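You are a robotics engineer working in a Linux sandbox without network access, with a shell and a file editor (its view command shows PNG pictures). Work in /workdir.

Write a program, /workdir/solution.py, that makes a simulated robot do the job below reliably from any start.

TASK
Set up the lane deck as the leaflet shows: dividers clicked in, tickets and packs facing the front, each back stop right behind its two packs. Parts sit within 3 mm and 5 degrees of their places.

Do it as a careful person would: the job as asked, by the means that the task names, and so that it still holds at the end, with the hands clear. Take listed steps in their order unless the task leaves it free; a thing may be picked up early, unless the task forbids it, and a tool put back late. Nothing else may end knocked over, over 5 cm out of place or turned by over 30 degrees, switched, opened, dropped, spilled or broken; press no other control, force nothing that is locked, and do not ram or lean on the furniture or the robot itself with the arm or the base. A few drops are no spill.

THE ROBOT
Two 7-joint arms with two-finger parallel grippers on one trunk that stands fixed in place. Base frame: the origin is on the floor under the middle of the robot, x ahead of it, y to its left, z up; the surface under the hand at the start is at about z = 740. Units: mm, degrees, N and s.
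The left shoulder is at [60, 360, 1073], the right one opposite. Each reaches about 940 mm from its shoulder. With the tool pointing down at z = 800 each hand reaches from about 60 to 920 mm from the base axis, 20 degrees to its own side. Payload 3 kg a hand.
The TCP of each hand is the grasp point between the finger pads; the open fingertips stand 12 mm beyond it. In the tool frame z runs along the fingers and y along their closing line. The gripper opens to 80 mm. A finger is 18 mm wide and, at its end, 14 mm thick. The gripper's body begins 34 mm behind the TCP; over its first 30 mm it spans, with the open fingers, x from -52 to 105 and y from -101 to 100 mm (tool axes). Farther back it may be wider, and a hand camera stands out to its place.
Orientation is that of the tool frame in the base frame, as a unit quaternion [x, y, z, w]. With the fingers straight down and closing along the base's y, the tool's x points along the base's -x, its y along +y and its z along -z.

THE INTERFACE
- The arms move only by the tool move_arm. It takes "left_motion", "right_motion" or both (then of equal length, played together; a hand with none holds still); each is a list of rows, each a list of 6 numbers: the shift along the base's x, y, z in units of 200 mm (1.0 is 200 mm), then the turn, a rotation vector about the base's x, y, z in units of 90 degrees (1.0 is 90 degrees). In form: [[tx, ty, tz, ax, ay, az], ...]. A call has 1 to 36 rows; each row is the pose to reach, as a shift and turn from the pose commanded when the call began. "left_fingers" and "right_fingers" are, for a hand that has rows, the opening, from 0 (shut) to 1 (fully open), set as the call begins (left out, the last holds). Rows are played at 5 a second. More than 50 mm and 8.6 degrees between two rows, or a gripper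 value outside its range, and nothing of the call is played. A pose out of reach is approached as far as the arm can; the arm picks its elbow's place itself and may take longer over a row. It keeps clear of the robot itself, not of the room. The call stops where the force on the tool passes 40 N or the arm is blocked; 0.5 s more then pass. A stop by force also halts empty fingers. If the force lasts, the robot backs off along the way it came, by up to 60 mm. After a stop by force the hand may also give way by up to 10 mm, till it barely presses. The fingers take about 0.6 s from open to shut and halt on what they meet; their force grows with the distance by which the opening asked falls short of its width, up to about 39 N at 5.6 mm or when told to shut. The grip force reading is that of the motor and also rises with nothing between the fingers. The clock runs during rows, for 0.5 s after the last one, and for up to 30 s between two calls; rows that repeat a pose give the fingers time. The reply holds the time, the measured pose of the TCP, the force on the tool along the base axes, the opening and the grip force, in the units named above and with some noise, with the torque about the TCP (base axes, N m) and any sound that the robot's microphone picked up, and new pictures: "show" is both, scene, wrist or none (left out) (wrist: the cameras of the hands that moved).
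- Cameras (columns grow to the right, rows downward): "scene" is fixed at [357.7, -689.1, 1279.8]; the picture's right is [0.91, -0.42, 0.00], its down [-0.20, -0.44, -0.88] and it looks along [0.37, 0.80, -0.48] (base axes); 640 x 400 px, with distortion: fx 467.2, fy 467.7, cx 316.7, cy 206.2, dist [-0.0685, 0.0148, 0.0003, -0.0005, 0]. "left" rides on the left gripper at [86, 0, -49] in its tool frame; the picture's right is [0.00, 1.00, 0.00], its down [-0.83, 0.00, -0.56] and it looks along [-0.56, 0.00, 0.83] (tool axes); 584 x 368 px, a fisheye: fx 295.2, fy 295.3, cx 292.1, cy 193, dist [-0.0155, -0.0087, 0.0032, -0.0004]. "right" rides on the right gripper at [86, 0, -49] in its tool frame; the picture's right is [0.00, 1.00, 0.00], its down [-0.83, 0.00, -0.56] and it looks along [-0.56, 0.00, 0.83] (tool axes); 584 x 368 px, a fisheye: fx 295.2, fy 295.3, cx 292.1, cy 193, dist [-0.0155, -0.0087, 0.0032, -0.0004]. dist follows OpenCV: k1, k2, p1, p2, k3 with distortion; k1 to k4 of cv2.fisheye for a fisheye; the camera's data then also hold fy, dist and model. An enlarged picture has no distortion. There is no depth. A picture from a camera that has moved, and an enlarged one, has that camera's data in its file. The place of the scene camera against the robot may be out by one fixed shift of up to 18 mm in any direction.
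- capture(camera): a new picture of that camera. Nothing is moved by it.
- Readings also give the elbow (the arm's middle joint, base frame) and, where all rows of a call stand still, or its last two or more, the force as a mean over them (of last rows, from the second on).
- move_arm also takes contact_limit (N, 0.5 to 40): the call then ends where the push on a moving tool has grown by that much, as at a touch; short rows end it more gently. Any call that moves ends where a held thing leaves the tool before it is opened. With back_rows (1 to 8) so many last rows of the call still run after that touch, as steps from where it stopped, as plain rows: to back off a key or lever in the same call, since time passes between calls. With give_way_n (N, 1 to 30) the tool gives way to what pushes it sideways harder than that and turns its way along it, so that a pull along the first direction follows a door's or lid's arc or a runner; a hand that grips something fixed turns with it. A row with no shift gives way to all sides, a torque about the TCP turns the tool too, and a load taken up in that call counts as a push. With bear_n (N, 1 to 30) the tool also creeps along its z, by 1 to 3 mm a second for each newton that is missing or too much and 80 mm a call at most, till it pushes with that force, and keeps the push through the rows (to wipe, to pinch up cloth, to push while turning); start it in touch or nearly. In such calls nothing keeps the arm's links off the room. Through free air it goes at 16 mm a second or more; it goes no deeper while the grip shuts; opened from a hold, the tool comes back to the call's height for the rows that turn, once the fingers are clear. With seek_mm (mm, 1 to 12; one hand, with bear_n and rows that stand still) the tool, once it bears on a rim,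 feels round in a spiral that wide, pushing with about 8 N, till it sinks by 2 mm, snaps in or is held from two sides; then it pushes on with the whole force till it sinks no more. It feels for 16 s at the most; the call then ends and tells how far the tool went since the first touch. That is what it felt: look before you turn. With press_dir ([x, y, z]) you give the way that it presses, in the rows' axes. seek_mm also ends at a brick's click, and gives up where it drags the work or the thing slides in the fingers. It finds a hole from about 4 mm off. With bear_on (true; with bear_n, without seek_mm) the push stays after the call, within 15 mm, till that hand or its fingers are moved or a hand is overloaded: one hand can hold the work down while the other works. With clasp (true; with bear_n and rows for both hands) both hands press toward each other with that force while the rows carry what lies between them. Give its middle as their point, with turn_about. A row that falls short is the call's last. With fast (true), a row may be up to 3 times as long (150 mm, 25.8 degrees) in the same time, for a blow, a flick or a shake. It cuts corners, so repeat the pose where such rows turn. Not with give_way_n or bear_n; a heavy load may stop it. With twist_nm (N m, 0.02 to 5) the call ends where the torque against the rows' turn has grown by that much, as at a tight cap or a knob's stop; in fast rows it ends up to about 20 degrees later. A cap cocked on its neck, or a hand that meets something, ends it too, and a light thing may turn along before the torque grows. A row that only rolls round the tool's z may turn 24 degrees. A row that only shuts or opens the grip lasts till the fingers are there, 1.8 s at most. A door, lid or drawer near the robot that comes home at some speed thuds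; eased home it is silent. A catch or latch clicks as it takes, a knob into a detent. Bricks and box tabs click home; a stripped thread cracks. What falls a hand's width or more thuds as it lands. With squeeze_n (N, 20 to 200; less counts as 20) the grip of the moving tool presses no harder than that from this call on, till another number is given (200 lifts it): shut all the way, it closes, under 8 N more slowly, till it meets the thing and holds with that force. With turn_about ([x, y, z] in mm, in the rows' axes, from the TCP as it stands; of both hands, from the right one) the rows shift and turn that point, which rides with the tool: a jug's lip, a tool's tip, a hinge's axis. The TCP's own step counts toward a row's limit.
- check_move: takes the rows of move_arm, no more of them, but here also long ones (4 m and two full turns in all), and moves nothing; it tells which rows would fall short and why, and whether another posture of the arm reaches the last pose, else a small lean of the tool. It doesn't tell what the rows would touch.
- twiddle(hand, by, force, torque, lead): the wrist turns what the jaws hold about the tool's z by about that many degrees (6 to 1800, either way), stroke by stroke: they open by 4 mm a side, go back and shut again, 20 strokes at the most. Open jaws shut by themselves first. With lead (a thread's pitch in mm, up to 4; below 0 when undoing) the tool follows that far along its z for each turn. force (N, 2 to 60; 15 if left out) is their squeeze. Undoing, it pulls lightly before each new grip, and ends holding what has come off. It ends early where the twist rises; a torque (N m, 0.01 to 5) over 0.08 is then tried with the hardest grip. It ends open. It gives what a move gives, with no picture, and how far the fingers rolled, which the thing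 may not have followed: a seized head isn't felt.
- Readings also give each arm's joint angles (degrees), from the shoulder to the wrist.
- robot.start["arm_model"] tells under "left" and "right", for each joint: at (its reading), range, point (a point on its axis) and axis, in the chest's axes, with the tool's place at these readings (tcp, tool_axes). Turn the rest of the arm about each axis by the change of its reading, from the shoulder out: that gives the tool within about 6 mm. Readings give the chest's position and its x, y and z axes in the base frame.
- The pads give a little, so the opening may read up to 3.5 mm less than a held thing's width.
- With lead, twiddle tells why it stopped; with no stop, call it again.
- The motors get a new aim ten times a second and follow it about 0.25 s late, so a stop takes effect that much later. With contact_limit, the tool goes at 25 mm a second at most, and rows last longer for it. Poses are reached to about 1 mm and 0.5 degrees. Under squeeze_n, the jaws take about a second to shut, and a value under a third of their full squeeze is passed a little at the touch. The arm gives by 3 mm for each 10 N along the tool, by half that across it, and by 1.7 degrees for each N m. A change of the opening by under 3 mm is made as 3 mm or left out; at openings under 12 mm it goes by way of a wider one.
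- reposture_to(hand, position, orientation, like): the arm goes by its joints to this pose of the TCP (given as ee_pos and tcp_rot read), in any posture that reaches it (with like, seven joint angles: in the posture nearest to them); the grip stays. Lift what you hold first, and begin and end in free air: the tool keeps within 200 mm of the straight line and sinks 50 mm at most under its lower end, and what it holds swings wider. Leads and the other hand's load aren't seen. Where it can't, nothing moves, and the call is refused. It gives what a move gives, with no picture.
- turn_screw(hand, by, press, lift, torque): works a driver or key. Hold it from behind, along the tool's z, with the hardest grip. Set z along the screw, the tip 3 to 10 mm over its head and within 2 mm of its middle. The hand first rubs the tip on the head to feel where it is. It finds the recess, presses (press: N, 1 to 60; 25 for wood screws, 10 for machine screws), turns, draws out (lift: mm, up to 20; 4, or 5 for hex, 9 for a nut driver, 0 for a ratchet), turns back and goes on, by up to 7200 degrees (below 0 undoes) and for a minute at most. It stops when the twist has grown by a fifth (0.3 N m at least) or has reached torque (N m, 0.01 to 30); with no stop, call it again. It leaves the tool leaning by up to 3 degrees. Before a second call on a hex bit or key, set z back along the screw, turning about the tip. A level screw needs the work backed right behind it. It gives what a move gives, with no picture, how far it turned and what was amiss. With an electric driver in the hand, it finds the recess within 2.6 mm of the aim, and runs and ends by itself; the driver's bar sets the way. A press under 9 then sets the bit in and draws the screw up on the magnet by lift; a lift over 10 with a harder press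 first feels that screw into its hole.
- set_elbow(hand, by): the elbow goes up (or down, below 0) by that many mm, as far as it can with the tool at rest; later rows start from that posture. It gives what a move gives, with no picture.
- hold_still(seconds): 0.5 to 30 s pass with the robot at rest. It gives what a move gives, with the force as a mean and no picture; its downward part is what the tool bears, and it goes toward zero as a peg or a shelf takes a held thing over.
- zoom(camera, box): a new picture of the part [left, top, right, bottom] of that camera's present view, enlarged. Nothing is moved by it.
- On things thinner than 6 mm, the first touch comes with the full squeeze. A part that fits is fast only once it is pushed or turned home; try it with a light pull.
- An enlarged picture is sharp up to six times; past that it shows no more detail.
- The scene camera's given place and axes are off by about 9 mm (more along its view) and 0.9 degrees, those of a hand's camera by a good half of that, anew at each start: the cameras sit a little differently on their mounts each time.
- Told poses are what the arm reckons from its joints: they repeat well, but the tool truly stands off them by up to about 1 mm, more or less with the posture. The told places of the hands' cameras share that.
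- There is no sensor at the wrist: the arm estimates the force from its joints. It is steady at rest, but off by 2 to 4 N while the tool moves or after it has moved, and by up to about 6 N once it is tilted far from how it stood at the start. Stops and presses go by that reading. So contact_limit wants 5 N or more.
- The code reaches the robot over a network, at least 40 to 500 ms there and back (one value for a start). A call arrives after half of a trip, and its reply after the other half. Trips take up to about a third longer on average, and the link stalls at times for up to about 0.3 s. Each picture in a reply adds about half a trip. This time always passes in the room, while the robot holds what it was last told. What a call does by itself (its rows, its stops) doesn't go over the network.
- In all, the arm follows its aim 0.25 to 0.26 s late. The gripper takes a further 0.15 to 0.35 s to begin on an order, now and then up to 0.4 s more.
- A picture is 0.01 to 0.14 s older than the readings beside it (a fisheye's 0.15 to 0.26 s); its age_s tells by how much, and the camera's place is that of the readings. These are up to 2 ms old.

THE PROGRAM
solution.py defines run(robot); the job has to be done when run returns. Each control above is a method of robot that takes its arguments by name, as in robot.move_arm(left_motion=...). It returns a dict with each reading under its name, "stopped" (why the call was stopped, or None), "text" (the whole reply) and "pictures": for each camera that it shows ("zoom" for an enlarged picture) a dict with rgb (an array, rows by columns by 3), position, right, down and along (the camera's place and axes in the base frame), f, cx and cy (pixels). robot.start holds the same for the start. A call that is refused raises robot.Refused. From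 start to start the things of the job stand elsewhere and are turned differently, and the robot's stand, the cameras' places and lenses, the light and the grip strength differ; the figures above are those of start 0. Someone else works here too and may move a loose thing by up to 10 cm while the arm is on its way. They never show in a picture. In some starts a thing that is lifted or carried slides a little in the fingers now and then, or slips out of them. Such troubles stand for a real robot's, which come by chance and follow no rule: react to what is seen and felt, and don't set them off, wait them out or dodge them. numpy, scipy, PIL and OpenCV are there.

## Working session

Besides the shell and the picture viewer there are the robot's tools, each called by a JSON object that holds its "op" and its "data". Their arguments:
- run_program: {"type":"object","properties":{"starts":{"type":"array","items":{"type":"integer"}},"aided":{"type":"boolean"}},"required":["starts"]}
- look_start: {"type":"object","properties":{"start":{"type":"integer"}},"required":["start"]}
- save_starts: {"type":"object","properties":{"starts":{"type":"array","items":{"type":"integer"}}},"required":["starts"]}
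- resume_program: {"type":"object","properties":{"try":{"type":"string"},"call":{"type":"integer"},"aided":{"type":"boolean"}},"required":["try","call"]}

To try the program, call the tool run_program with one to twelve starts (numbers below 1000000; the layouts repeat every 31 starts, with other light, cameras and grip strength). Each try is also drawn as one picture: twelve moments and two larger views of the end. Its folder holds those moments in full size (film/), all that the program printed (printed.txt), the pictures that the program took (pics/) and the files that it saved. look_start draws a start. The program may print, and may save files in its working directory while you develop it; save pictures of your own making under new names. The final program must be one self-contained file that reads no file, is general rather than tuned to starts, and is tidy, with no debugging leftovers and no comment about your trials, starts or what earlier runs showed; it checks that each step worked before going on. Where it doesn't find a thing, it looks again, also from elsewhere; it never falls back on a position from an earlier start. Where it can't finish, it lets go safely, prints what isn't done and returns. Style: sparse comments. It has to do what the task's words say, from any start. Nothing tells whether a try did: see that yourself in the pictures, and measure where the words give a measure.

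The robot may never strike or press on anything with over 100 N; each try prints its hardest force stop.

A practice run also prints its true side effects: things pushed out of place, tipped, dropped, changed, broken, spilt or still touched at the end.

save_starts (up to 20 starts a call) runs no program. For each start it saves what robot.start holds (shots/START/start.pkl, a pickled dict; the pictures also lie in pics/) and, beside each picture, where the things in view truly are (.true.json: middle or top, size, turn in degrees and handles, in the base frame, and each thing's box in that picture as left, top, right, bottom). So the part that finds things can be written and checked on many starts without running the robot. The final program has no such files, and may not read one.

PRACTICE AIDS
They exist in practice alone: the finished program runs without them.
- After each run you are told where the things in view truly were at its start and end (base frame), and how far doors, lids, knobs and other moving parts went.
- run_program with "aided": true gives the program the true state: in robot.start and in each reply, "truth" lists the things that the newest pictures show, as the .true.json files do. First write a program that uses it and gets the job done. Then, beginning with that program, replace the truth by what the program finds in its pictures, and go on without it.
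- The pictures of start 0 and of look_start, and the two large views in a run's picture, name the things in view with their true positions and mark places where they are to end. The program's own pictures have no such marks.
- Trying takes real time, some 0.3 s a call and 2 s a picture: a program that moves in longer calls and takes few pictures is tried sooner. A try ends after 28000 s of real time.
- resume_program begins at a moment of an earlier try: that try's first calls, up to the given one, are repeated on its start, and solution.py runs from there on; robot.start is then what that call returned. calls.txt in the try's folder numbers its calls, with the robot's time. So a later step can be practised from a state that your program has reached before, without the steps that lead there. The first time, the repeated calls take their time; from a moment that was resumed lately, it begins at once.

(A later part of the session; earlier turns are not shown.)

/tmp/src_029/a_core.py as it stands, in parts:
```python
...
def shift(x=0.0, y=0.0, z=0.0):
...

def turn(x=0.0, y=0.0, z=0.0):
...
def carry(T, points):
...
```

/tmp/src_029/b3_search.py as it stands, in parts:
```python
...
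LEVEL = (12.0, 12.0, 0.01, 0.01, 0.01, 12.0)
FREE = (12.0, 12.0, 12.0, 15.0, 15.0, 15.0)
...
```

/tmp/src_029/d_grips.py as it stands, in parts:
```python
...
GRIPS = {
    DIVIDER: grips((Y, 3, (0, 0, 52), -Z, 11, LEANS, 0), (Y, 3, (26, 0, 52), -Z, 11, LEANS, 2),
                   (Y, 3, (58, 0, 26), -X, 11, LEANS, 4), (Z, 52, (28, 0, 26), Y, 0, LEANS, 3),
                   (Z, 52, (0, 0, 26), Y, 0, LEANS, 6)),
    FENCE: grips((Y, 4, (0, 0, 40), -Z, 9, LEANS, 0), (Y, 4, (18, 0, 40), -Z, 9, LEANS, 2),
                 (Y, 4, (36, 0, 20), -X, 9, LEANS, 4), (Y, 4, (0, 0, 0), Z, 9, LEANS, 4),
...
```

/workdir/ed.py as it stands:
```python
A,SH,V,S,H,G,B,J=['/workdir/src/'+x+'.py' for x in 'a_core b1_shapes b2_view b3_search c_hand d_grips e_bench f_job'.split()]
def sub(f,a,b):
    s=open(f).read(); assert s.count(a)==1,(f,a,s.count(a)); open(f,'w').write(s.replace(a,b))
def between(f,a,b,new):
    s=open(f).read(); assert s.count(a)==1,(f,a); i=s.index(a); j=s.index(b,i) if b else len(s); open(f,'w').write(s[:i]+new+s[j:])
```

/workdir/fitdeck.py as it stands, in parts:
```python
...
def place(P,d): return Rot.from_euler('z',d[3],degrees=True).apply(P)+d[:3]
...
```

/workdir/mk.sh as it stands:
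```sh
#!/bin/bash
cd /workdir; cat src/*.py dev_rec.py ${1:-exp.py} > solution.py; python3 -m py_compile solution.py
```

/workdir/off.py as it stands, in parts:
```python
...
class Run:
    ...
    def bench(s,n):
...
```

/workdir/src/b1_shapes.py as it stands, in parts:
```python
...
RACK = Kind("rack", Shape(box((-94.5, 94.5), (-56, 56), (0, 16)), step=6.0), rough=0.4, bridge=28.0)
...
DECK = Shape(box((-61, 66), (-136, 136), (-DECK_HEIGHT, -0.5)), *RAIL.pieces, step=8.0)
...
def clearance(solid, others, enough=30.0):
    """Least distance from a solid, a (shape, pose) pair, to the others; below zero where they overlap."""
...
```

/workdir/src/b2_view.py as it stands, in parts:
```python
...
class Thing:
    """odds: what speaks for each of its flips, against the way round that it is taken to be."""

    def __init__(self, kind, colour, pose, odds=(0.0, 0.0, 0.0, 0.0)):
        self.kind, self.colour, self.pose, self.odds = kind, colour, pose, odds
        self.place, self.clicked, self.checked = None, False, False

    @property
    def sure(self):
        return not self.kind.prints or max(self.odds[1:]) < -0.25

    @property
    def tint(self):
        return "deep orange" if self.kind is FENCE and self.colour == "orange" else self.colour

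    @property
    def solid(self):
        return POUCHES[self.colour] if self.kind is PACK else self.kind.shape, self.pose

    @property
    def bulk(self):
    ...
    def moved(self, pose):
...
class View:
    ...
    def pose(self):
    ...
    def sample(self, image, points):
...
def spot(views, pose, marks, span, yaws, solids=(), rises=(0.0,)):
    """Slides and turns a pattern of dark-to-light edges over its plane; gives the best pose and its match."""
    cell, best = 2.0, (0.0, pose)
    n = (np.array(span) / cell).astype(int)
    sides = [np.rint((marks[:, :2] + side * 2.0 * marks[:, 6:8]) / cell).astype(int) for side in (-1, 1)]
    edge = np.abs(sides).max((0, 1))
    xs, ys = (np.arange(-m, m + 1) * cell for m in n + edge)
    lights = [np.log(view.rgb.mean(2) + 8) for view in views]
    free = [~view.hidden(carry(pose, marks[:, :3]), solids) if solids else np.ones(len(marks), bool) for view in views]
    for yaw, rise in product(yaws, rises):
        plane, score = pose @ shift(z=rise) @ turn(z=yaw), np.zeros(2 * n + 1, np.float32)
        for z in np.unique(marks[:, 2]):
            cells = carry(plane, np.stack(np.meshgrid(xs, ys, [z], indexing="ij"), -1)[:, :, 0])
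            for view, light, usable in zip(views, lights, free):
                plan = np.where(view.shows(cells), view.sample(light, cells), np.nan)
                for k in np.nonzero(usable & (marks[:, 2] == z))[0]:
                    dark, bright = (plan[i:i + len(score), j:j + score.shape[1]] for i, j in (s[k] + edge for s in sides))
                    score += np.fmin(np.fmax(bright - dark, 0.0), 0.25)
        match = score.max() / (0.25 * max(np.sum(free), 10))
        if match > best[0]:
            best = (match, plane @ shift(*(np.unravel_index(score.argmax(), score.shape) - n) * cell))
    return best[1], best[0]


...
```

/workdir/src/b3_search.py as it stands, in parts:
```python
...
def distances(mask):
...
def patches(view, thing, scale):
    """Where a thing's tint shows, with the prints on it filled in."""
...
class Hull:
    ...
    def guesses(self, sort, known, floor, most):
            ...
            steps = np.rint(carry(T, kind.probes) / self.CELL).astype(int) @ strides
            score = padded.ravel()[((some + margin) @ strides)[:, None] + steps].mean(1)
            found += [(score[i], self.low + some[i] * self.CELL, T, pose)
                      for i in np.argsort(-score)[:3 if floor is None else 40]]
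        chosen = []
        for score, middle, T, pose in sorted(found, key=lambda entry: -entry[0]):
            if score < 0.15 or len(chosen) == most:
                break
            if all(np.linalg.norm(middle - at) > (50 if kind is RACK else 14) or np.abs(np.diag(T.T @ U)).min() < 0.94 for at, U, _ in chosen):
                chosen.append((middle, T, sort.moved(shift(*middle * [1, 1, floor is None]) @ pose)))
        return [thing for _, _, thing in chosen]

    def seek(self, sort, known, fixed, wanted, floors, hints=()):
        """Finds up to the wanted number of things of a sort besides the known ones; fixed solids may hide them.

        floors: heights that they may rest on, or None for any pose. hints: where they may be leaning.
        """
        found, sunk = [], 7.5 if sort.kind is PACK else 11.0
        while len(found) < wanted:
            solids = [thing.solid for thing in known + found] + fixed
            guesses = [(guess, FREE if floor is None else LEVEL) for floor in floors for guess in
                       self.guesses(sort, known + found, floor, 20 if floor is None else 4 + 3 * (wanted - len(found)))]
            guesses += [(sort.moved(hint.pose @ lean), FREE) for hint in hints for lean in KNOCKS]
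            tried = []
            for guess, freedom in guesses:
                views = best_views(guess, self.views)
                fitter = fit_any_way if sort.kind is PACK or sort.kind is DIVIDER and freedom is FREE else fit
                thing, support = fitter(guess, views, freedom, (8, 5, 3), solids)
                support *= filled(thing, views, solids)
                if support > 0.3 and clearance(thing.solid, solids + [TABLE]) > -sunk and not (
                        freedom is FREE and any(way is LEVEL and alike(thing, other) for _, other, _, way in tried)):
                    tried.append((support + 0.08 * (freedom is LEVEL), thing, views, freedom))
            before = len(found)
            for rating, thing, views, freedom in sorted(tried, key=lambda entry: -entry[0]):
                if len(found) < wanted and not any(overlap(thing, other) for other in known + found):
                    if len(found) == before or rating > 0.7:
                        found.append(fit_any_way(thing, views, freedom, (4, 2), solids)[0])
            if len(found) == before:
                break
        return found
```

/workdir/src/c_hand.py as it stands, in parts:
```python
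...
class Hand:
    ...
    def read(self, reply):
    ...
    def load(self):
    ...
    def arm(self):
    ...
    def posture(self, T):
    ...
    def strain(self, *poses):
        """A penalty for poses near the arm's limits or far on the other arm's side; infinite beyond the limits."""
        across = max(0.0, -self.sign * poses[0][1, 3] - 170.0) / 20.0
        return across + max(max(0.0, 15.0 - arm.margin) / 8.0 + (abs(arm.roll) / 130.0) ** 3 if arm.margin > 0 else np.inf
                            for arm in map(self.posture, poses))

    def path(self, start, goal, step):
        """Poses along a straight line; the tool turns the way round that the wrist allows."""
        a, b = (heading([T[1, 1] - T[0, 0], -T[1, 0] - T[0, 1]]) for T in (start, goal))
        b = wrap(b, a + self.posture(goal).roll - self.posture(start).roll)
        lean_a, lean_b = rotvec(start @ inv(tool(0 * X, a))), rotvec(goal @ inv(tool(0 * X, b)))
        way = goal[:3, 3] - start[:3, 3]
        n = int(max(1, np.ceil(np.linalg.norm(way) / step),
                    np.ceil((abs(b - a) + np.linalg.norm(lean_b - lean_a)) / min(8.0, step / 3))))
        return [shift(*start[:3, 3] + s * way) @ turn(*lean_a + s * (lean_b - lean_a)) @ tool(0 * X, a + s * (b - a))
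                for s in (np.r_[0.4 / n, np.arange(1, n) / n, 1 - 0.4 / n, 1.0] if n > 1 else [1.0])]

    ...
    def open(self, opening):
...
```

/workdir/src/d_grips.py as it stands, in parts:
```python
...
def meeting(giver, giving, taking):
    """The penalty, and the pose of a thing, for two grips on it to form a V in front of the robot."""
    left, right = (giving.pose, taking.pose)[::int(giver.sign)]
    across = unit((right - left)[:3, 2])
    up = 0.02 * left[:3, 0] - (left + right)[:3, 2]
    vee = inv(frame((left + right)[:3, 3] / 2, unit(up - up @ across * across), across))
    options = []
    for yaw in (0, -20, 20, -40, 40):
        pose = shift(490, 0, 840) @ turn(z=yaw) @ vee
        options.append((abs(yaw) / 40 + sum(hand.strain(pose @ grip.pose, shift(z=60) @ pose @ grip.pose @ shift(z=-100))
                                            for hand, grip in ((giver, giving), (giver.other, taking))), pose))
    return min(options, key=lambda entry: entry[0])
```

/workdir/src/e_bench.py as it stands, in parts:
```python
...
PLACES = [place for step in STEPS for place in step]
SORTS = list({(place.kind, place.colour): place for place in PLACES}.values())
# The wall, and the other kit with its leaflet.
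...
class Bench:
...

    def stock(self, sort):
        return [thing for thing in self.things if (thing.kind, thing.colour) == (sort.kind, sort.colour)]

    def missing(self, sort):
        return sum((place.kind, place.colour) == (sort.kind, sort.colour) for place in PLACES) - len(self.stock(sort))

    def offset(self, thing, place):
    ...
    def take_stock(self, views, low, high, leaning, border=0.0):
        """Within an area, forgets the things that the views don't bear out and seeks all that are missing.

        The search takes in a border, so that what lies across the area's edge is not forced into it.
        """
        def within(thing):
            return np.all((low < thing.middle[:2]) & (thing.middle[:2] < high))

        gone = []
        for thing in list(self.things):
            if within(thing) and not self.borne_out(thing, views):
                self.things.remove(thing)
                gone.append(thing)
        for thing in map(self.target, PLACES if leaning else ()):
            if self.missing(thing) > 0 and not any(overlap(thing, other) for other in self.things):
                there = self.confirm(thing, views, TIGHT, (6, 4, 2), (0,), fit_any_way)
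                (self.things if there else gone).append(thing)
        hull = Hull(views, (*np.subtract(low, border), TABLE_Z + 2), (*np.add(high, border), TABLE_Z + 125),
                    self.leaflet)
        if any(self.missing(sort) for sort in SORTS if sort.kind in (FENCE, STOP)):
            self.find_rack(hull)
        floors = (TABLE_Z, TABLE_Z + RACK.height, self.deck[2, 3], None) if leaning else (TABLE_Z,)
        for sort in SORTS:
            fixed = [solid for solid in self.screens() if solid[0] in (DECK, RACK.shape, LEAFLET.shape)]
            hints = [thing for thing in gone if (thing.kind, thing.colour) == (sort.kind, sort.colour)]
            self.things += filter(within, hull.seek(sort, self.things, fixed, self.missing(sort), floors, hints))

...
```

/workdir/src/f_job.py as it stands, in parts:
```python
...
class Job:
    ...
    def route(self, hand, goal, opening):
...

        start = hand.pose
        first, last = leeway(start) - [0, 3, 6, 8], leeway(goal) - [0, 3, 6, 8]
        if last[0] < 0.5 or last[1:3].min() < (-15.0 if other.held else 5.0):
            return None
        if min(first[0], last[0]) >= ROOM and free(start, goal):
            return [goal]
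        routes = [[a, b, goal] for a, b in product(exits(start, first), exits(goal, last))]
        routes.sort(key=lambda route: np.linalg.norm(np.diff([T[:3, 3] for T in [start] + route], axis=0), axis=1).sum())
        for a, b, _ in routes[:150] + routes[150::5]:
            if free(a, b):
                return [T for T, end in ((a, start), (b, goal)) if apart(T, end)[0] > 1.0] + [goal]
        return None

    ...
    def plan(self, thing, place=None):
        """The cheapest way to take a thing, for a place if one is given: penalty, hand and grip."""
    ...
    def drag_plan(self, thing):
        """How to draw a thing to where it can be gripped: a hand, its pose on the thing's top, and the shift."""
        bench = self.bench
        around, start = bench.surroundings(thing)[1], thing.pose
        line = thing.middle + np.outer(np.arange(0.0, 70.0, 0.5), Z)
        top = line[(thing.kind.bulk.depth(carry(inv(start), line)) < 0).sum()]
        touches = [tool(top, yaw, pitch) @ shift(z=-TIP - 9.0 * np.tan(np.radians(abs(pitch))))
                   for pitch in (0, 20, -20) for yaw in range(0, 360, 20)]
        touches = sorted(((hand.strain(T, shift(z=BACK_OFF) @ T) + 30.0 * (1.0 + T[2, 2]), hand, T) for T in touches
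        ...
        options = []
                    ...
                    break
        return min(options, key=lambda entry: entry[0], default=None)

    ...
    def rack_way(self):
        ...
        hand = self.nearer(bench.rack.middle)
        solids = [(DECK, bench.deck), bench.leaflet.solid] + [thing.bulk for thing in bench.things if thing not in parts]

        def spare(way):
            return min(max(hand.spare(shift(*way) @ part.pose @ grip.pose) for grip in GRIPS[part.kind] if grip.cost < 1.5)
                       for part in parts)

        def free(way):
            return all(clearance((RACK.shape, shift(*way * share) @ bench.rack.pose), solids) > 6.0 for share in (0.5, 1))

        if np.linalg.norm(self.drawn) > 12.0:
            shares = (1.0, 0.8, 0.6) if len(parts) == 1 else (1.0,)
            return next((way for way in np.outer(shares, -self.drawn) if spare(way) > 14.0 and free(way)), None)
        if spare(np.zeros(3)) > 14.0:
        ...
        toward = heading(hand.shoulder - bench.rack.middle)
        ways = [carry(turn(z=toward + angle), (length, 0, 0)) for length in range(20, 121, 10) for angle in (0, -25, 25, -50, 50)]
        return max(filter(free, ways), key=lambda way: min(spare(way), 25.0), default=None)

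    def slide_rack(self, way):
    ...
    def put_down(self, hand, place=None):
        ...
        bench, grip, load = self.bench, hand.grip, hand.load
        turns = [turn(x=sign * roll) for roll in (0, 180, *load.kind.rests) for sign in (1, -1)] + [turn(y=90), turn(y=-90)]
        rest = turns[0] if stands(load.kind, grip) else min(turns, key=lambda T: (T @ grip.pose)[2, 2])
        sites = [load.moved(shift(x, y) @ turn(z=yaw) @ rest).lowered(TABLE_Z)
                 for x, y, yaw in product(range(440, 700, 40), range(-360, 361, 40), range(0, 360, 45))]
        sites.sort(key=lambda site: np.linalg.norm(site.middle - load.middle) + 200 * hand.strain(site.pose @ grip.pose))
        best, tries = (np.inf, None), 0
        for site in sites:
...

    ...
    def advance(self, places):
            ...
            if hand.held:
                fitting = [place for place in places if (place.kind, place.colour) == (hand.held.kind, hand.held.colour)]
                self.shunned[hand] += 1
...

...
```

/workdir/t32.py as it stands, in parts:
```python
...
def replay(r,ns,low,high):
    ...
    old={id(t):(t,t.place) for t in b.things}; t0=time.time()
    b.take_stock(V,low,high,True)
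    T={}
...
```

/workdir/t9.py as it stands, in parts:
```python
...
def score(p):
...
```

```bash
cd /workdir && cat > e1.py <<'EOF'
from ed import *
sub(V,'''                    dark, bright = (plan[i:i + len(score), j:j + score.shape[1]] for i, j in (s[k] + edge for s in sides))
''','''                    dark, bright = (plan[i:i + len(score), j:j + score.shape[1]]
                                    for i, j in (side[k] + edge for side in sides))
''')
sub(S,'''            if all(np.linalg.norm(middle - at) > (50 if kind is RACK else 14) or np.abs(np.diag(T.T @ U)).min() < 0.94 for at, U, _ in chosen):
''','''            if all(np.linalg.norm(middle - at) > (50 if kind is RACK else 14) or np.abs(np.diag(T.T @ U)).min() < 0.94
                   for at, U, _ in chosen):
''')
between(H,"        across = max(0.0, -self.sign * poses[0][1, 3]","    def path(",'''        arms = [self.posture(T) for T in poses]
        if min(arm.margin for arm in arms) <= 0:
            return np.inf
        across = max(0.0, -self.sign * poses[0][1, 3] - 170.0) / 20.0
        return across + max(max(0.0, 15.0 - arm.margin) / 8.0 + (abs(arm.roll) / 130.0) ** 3 for arm in arms)

''')
between(G,"        options.append((abs(yaw) / 40 + sum(","    return min(options",'''        strain = sum(hand.strain(pose @ grip.pose, shift(z=60) @ pose @ grip.pose @ shift(z=-100))
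                     for hand, grip in ((giver, giving), (giver.other, taking)))
        options.append((abs(yaw) / 40 + strain, pose))
''')
sub(J,'''        routes.sort(key=lambda route: np.linalg.norm(np.diff([T[:3, 3] for T in [start] + route], axis=0), axis=1).sum())
''','''        routes.sort(key=lambda route: sum(np.linalg.norm((b - a)[:3, 3]) for a, b in zip([start] + route, route)))
''')
between(J,"        solids = [(DECK, bench.deck), bench.leaflet.solid] + [thing.bulk","        if np.linalg.norm(self.drawn)",'''        solids = [(DECK, bench.deck), bench.leaflet.solid]
        solids += [thing.bulk for thing in bench.things if thing not in parts]

        def spare(way):
            return min(max(hand.spare(shift(*way) @ part.pose @ grip.pose)
                           for grip in GRIPS[part.kind] if grip.cost < 1.5) for part in parts)

        def free(way):
            return all(clearance((RACK.shape, shift(*way * share) @ bench.rack.pose), solids) > 6.0
                       for share in (0.5, 1))

''')
sub(J,'''        ways = [carry(turn(z=toward + angle), (length, 0, 0)) for length in range(20, 121, 10) for angle in (0, -25, 25, -50, 50)]
''','''        ways = [carry(turn(z=toward + angle), (length, 0, 0))
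                for length in range(20, 121, 10) for angle in (0, -25, 25, -50, 50)]
''')
sub(J,'''        turns = [turn(x=sign * roll) for roll in (0, 180, *load.kind.rests) for sign in (1, -1)] + [turn(y=90), turn(y=-90)]
''','''        turns = [turn(x=sign * roll) for roll in (0, 180, *load.kind.rests) for sign in (1, -1)]
        turns += [turn(y=90), turn(y=-90)]
''')
sub(J,'''        sites.sort(key=lambda site: np.linalg.norm(site.middle - load.middle) + 200 * hand.strain(site.pose @ grip.pose))
''','''        sites.sort(key=lambda site: np.linalg.norm(site.middle - load.middle) / 200
                   + hand.strain(site.pose @ grip.pose))
''')
sub(J,"if (place.kind, place.colour) == (hand.held.kind, hand.held.colour)]","if place.sort == hand.held.sort]")
sub(V,'''    @property
    def sure(self):''','''    @property
    def sort(self):
        return self.kind, self.colour

    @property
    def sure(self):''')
sub(B,"SORTS = list({(place.kind, place.colour): place for place in PLACES}.values())","SORTS = list({place.sort: place for place in PLACES}.values())")
sub(B,'''    def stock(self, sort):
        return [thing for thing in self.things if (thing.kind, thing.colour) == (sort.kind, sort.colour)]

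    def missing(self, sort):
        return sum((place.kind, place.colour) == (sort.kind, sort.colour) for place in PLACES) - len(self.stock(sort))
''','''    def stock(self, sample):
        return [thing for thing in self.things if thing.sort == sample.sort]

    def missing(self, sample):
        return sum(place.sort == sample.sort for place in PLACES) - len(self.stock(sample))
''')
sub(B,"hints = [thing for thing in gone if (thing.kind, thing.colour) == (sort.kind, sort.colour)]","hints = [thing for thing in gone if thing.sort == sort.sort]")
EOF
python3 e1.py && cat src/*.py | awk 'length>120{print NR": "length": "$0}'; grep -n "\bsort\b" src/*.py | grep -v "\.sort(" 
```

```text
src/b1_shapes.py:76:    """A sort of thing. Its frame: x along it, z up from its foot; its front looks along -y.
src/b2_view.py:18:    def sort(self):
src/b3_search.py:107:    def agreement(self, sort, known):
src/b3_search.py:111:            image = np.clip(1.0 - distances(patches(view, sort, scale)) / (3.0 * scale), -2.0, 1.0).astype(np.float32)
src/b3_search.py:114:            for solid in [thing.solid for thing in known] + view.hands + self.blind * (sort.kind is STOP):
src/b3_search.py:119:    def guesses(self, sort, known, floor, most):
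src/b3_search.py:121:        kind, volume = sort.kind, self.agreement(sort, known)
src/b3_search.py:136:                pose = sort.moved(pose).lowered(floor).pose
src/b3_search.py:148:                chosen.append((middle, T, sort.moved(shift(*middle * [1, 1, floor is None]) @ pose)))
src/b3_search.py:151:    def seek(self, sort, known, fixed, wanted, floors, hints=()):
src/b3_search.py:152:        """Finds up to the wanted number of things of a sort besides the known ones; fixed solids may hide them.
src/b3_search.py:156:        found, sunk = [], 7.5 if sort.kind is PACK else 11.0
src/b3_search.py:160:                       self.guesses(sort, known + found, floor, 20 if floor is None else 4 + 3 * (wanted - len(found)))]
src/b3_search.py:161:            guesses += [(sort.moved(hint.pose @ lean), FREE) for hint in hints for lean in KNOCKS]
src/b3_search.py:165:                fitter = fit_any_way if sort.kind is PACK or sort.kind is DIVIDER and freedom is FREE else fit
src/e_bench.py:14:SORTS = list({place.sort: place for place in PLACES}.values())
src/e_bench.py:43:        return [thing for thing in self.things if thing.sort == sample.sort]
src/e_bench.py:46:        return sum(place.sort == sample.sort for place in PLACES) - len(self.stock(sample))
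src/e_bench.py:139:                for sort in SORTS:
src/e_bench.py:140:                    if sort.kind is slot.kind and self.missing(sort) > 0:
src/e_bench.py:141:                        thing, support = fit(sort.moved(slot.pose), views, TIGHT, (3, 2), screens)
src/e_bench.py:166:        if any(self.missing(sort) for sort in SORTS if sort.kind in (FENCE, STOP)):
src/e_bench.py:169:        for sort in SORTS:
src/e_bench.py:171:            hints = [thing for thing in gone if thing.sort == sort.sort]
src/e_bench.py:172:            self.things += filter(within, hull.seek(sort, self.things, fixed, self.missing(sort), floors, hints))
src/f_job.py:166:        if any(self.bench.missing(sort) for sort in SORTS):
src/f_job.py:584:                fitting = [place for place in places if place.sort == hand.held.sort]
```

```bash
cd /workdir && python3 - <<'EOF'
import re
from ed import *
for f in (S,B,J):
    s=open(f).read()
    s=re.sub(r'(?<![.\w])sort\b(?! besides)','sample',s)
    s=s.replace('things of a sort besides the known ones; fixed solids may hide them.','things like the sample, besides the known ones.')
    s=s.replace('        floors: heights that they may rest on, or None for any pose. hints: where they may be leaning.','        fixed: solids that may hide them. floors: heights that they may rest on, or None for any pose.\n        hints: where they may be leaning.')
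    open(f,'w').write(s)
sub(B,"SORTS = list({place.sort","# One sample of each sort of part.\nSORTS = list({place.sort")
sub(S,'''            image = np.clip(1.0 - distances(patches(view, sample, scale)) / (3.0 * scale), -2.0, 1.0).astype(np.float32)
''','''            image = np.float32(np.clip(1.0 - distances(patches(view, sample, scale)) / (3.0 * scale), -2.0, 1.0))
''')
between(S,"            guesses = [(guess, FREE if floor is None","            guesses += [(sample.moved(hint",'''            most = 4 + 3 * (wanted - len(found))
            guesses = [(guess, FREE if floor is None else LEVEL) for floor in floors
                       for guess in self.guesses(sample, known + found, floor, 20 if floor is None else most)]
''')
sub(B,"            self.things += filter(within, hull.seek(sample, self.things, fixed, self.missing(sample), floors, hints))","            found = hull.seek(sample, self.things, fixed, self.missing(sample), floors, hints)\n            self.things += filter(within, found)")
EOF
cat src/*.py | awk 'length>120{print NR": "length": "$0}'; cat src/*.py > /tmp/s.py; python3 -m pyflakes /tmp/s.py 2>&1 | head; sed -i 's/b.take_stock(V,low,high,True)/b.take_stock(V,low,high,True,32.0)/' t32.py
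(timeout 550 python3 dry.py 1 2 8 13 23 26 > /tmp/dry.txt 2>&1 &) ; timeout 550 python3 t32.py 029_start48 029_start50; cat /tmp/dry.txt
```

```text
python3.13: No module named pyflakes
029_start48 0 36 | divider d[ 0.2  0.1 -0.5] z766 tilt0/0 s0.85   10s
029_start48 1 69 | orange price fence d[ 0.9  0.5 -1. ] z760 tilt179/180 s0.80   3s
029_start48 2 114 | green pack d[-0.5 -0.7 -1.5] z753 tilt90/90 s0.87   17s
029_start48 3 142 | violet pack d[-0.4 -1.5 -0. ] z768 tilt180/180 s0.81   19s
029_start48 4 159 | green pack d[ 0.2 -0.6 -1.5] z753 tilt90/90 s0.84   20s
029_start48 5 214 | back stop d[ 0.1  0.2 -0.5] z758 tilt90/90 s0.90   7s
029_start48 6 232 | back stop d[ 0.4 -1.5 -0.5] z742 tilt90/90 s0.86   5s
029_start50 0 48 | divider d[-0.4 -1.5 -2.9] z796 tilt0/2 s0.61   11s
029_start50 1 89 | violet pack d[ 1.5 -0.2 -1.5] z753 tilt90/90 s0.77 MISSING ['green pack'] 30s
029_start50 2 154 | green pack d[ 1.9 -0.3 -1.5] z753 tilt90/90 s0.66   12s
029_start50 3 183 | back stop d[ 0.4 -1.8  0.5] z802 tilt29/28 s0.71   6s
1 seated 16 RRRRRRR sim 689 calls 252 cpu 58 []
2 seated 16 RHRSRRRRSRRR sim 773 calls 284 cpu 77 []
```

```bash
cd /workdir && sleep 240; cat /tmp/dry.txt; ./mk.sh
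```

```text
1 seated 16 RRRRRRR sim 689 calls 252 cpu 58 []
2 seated 16 RHRSRRRRSRRR sim 773 calls 284 cpu 77 []
8 seated 16 RSRRRSRR sim 727 calls 269 cpu 54 []
13 seated 16 RHRSRRRRSRR sim 771 calls 280 cpu 61 []
23 seated 16 RRSRRRRSRR sim 744 calls 271 cpu 56 []
```

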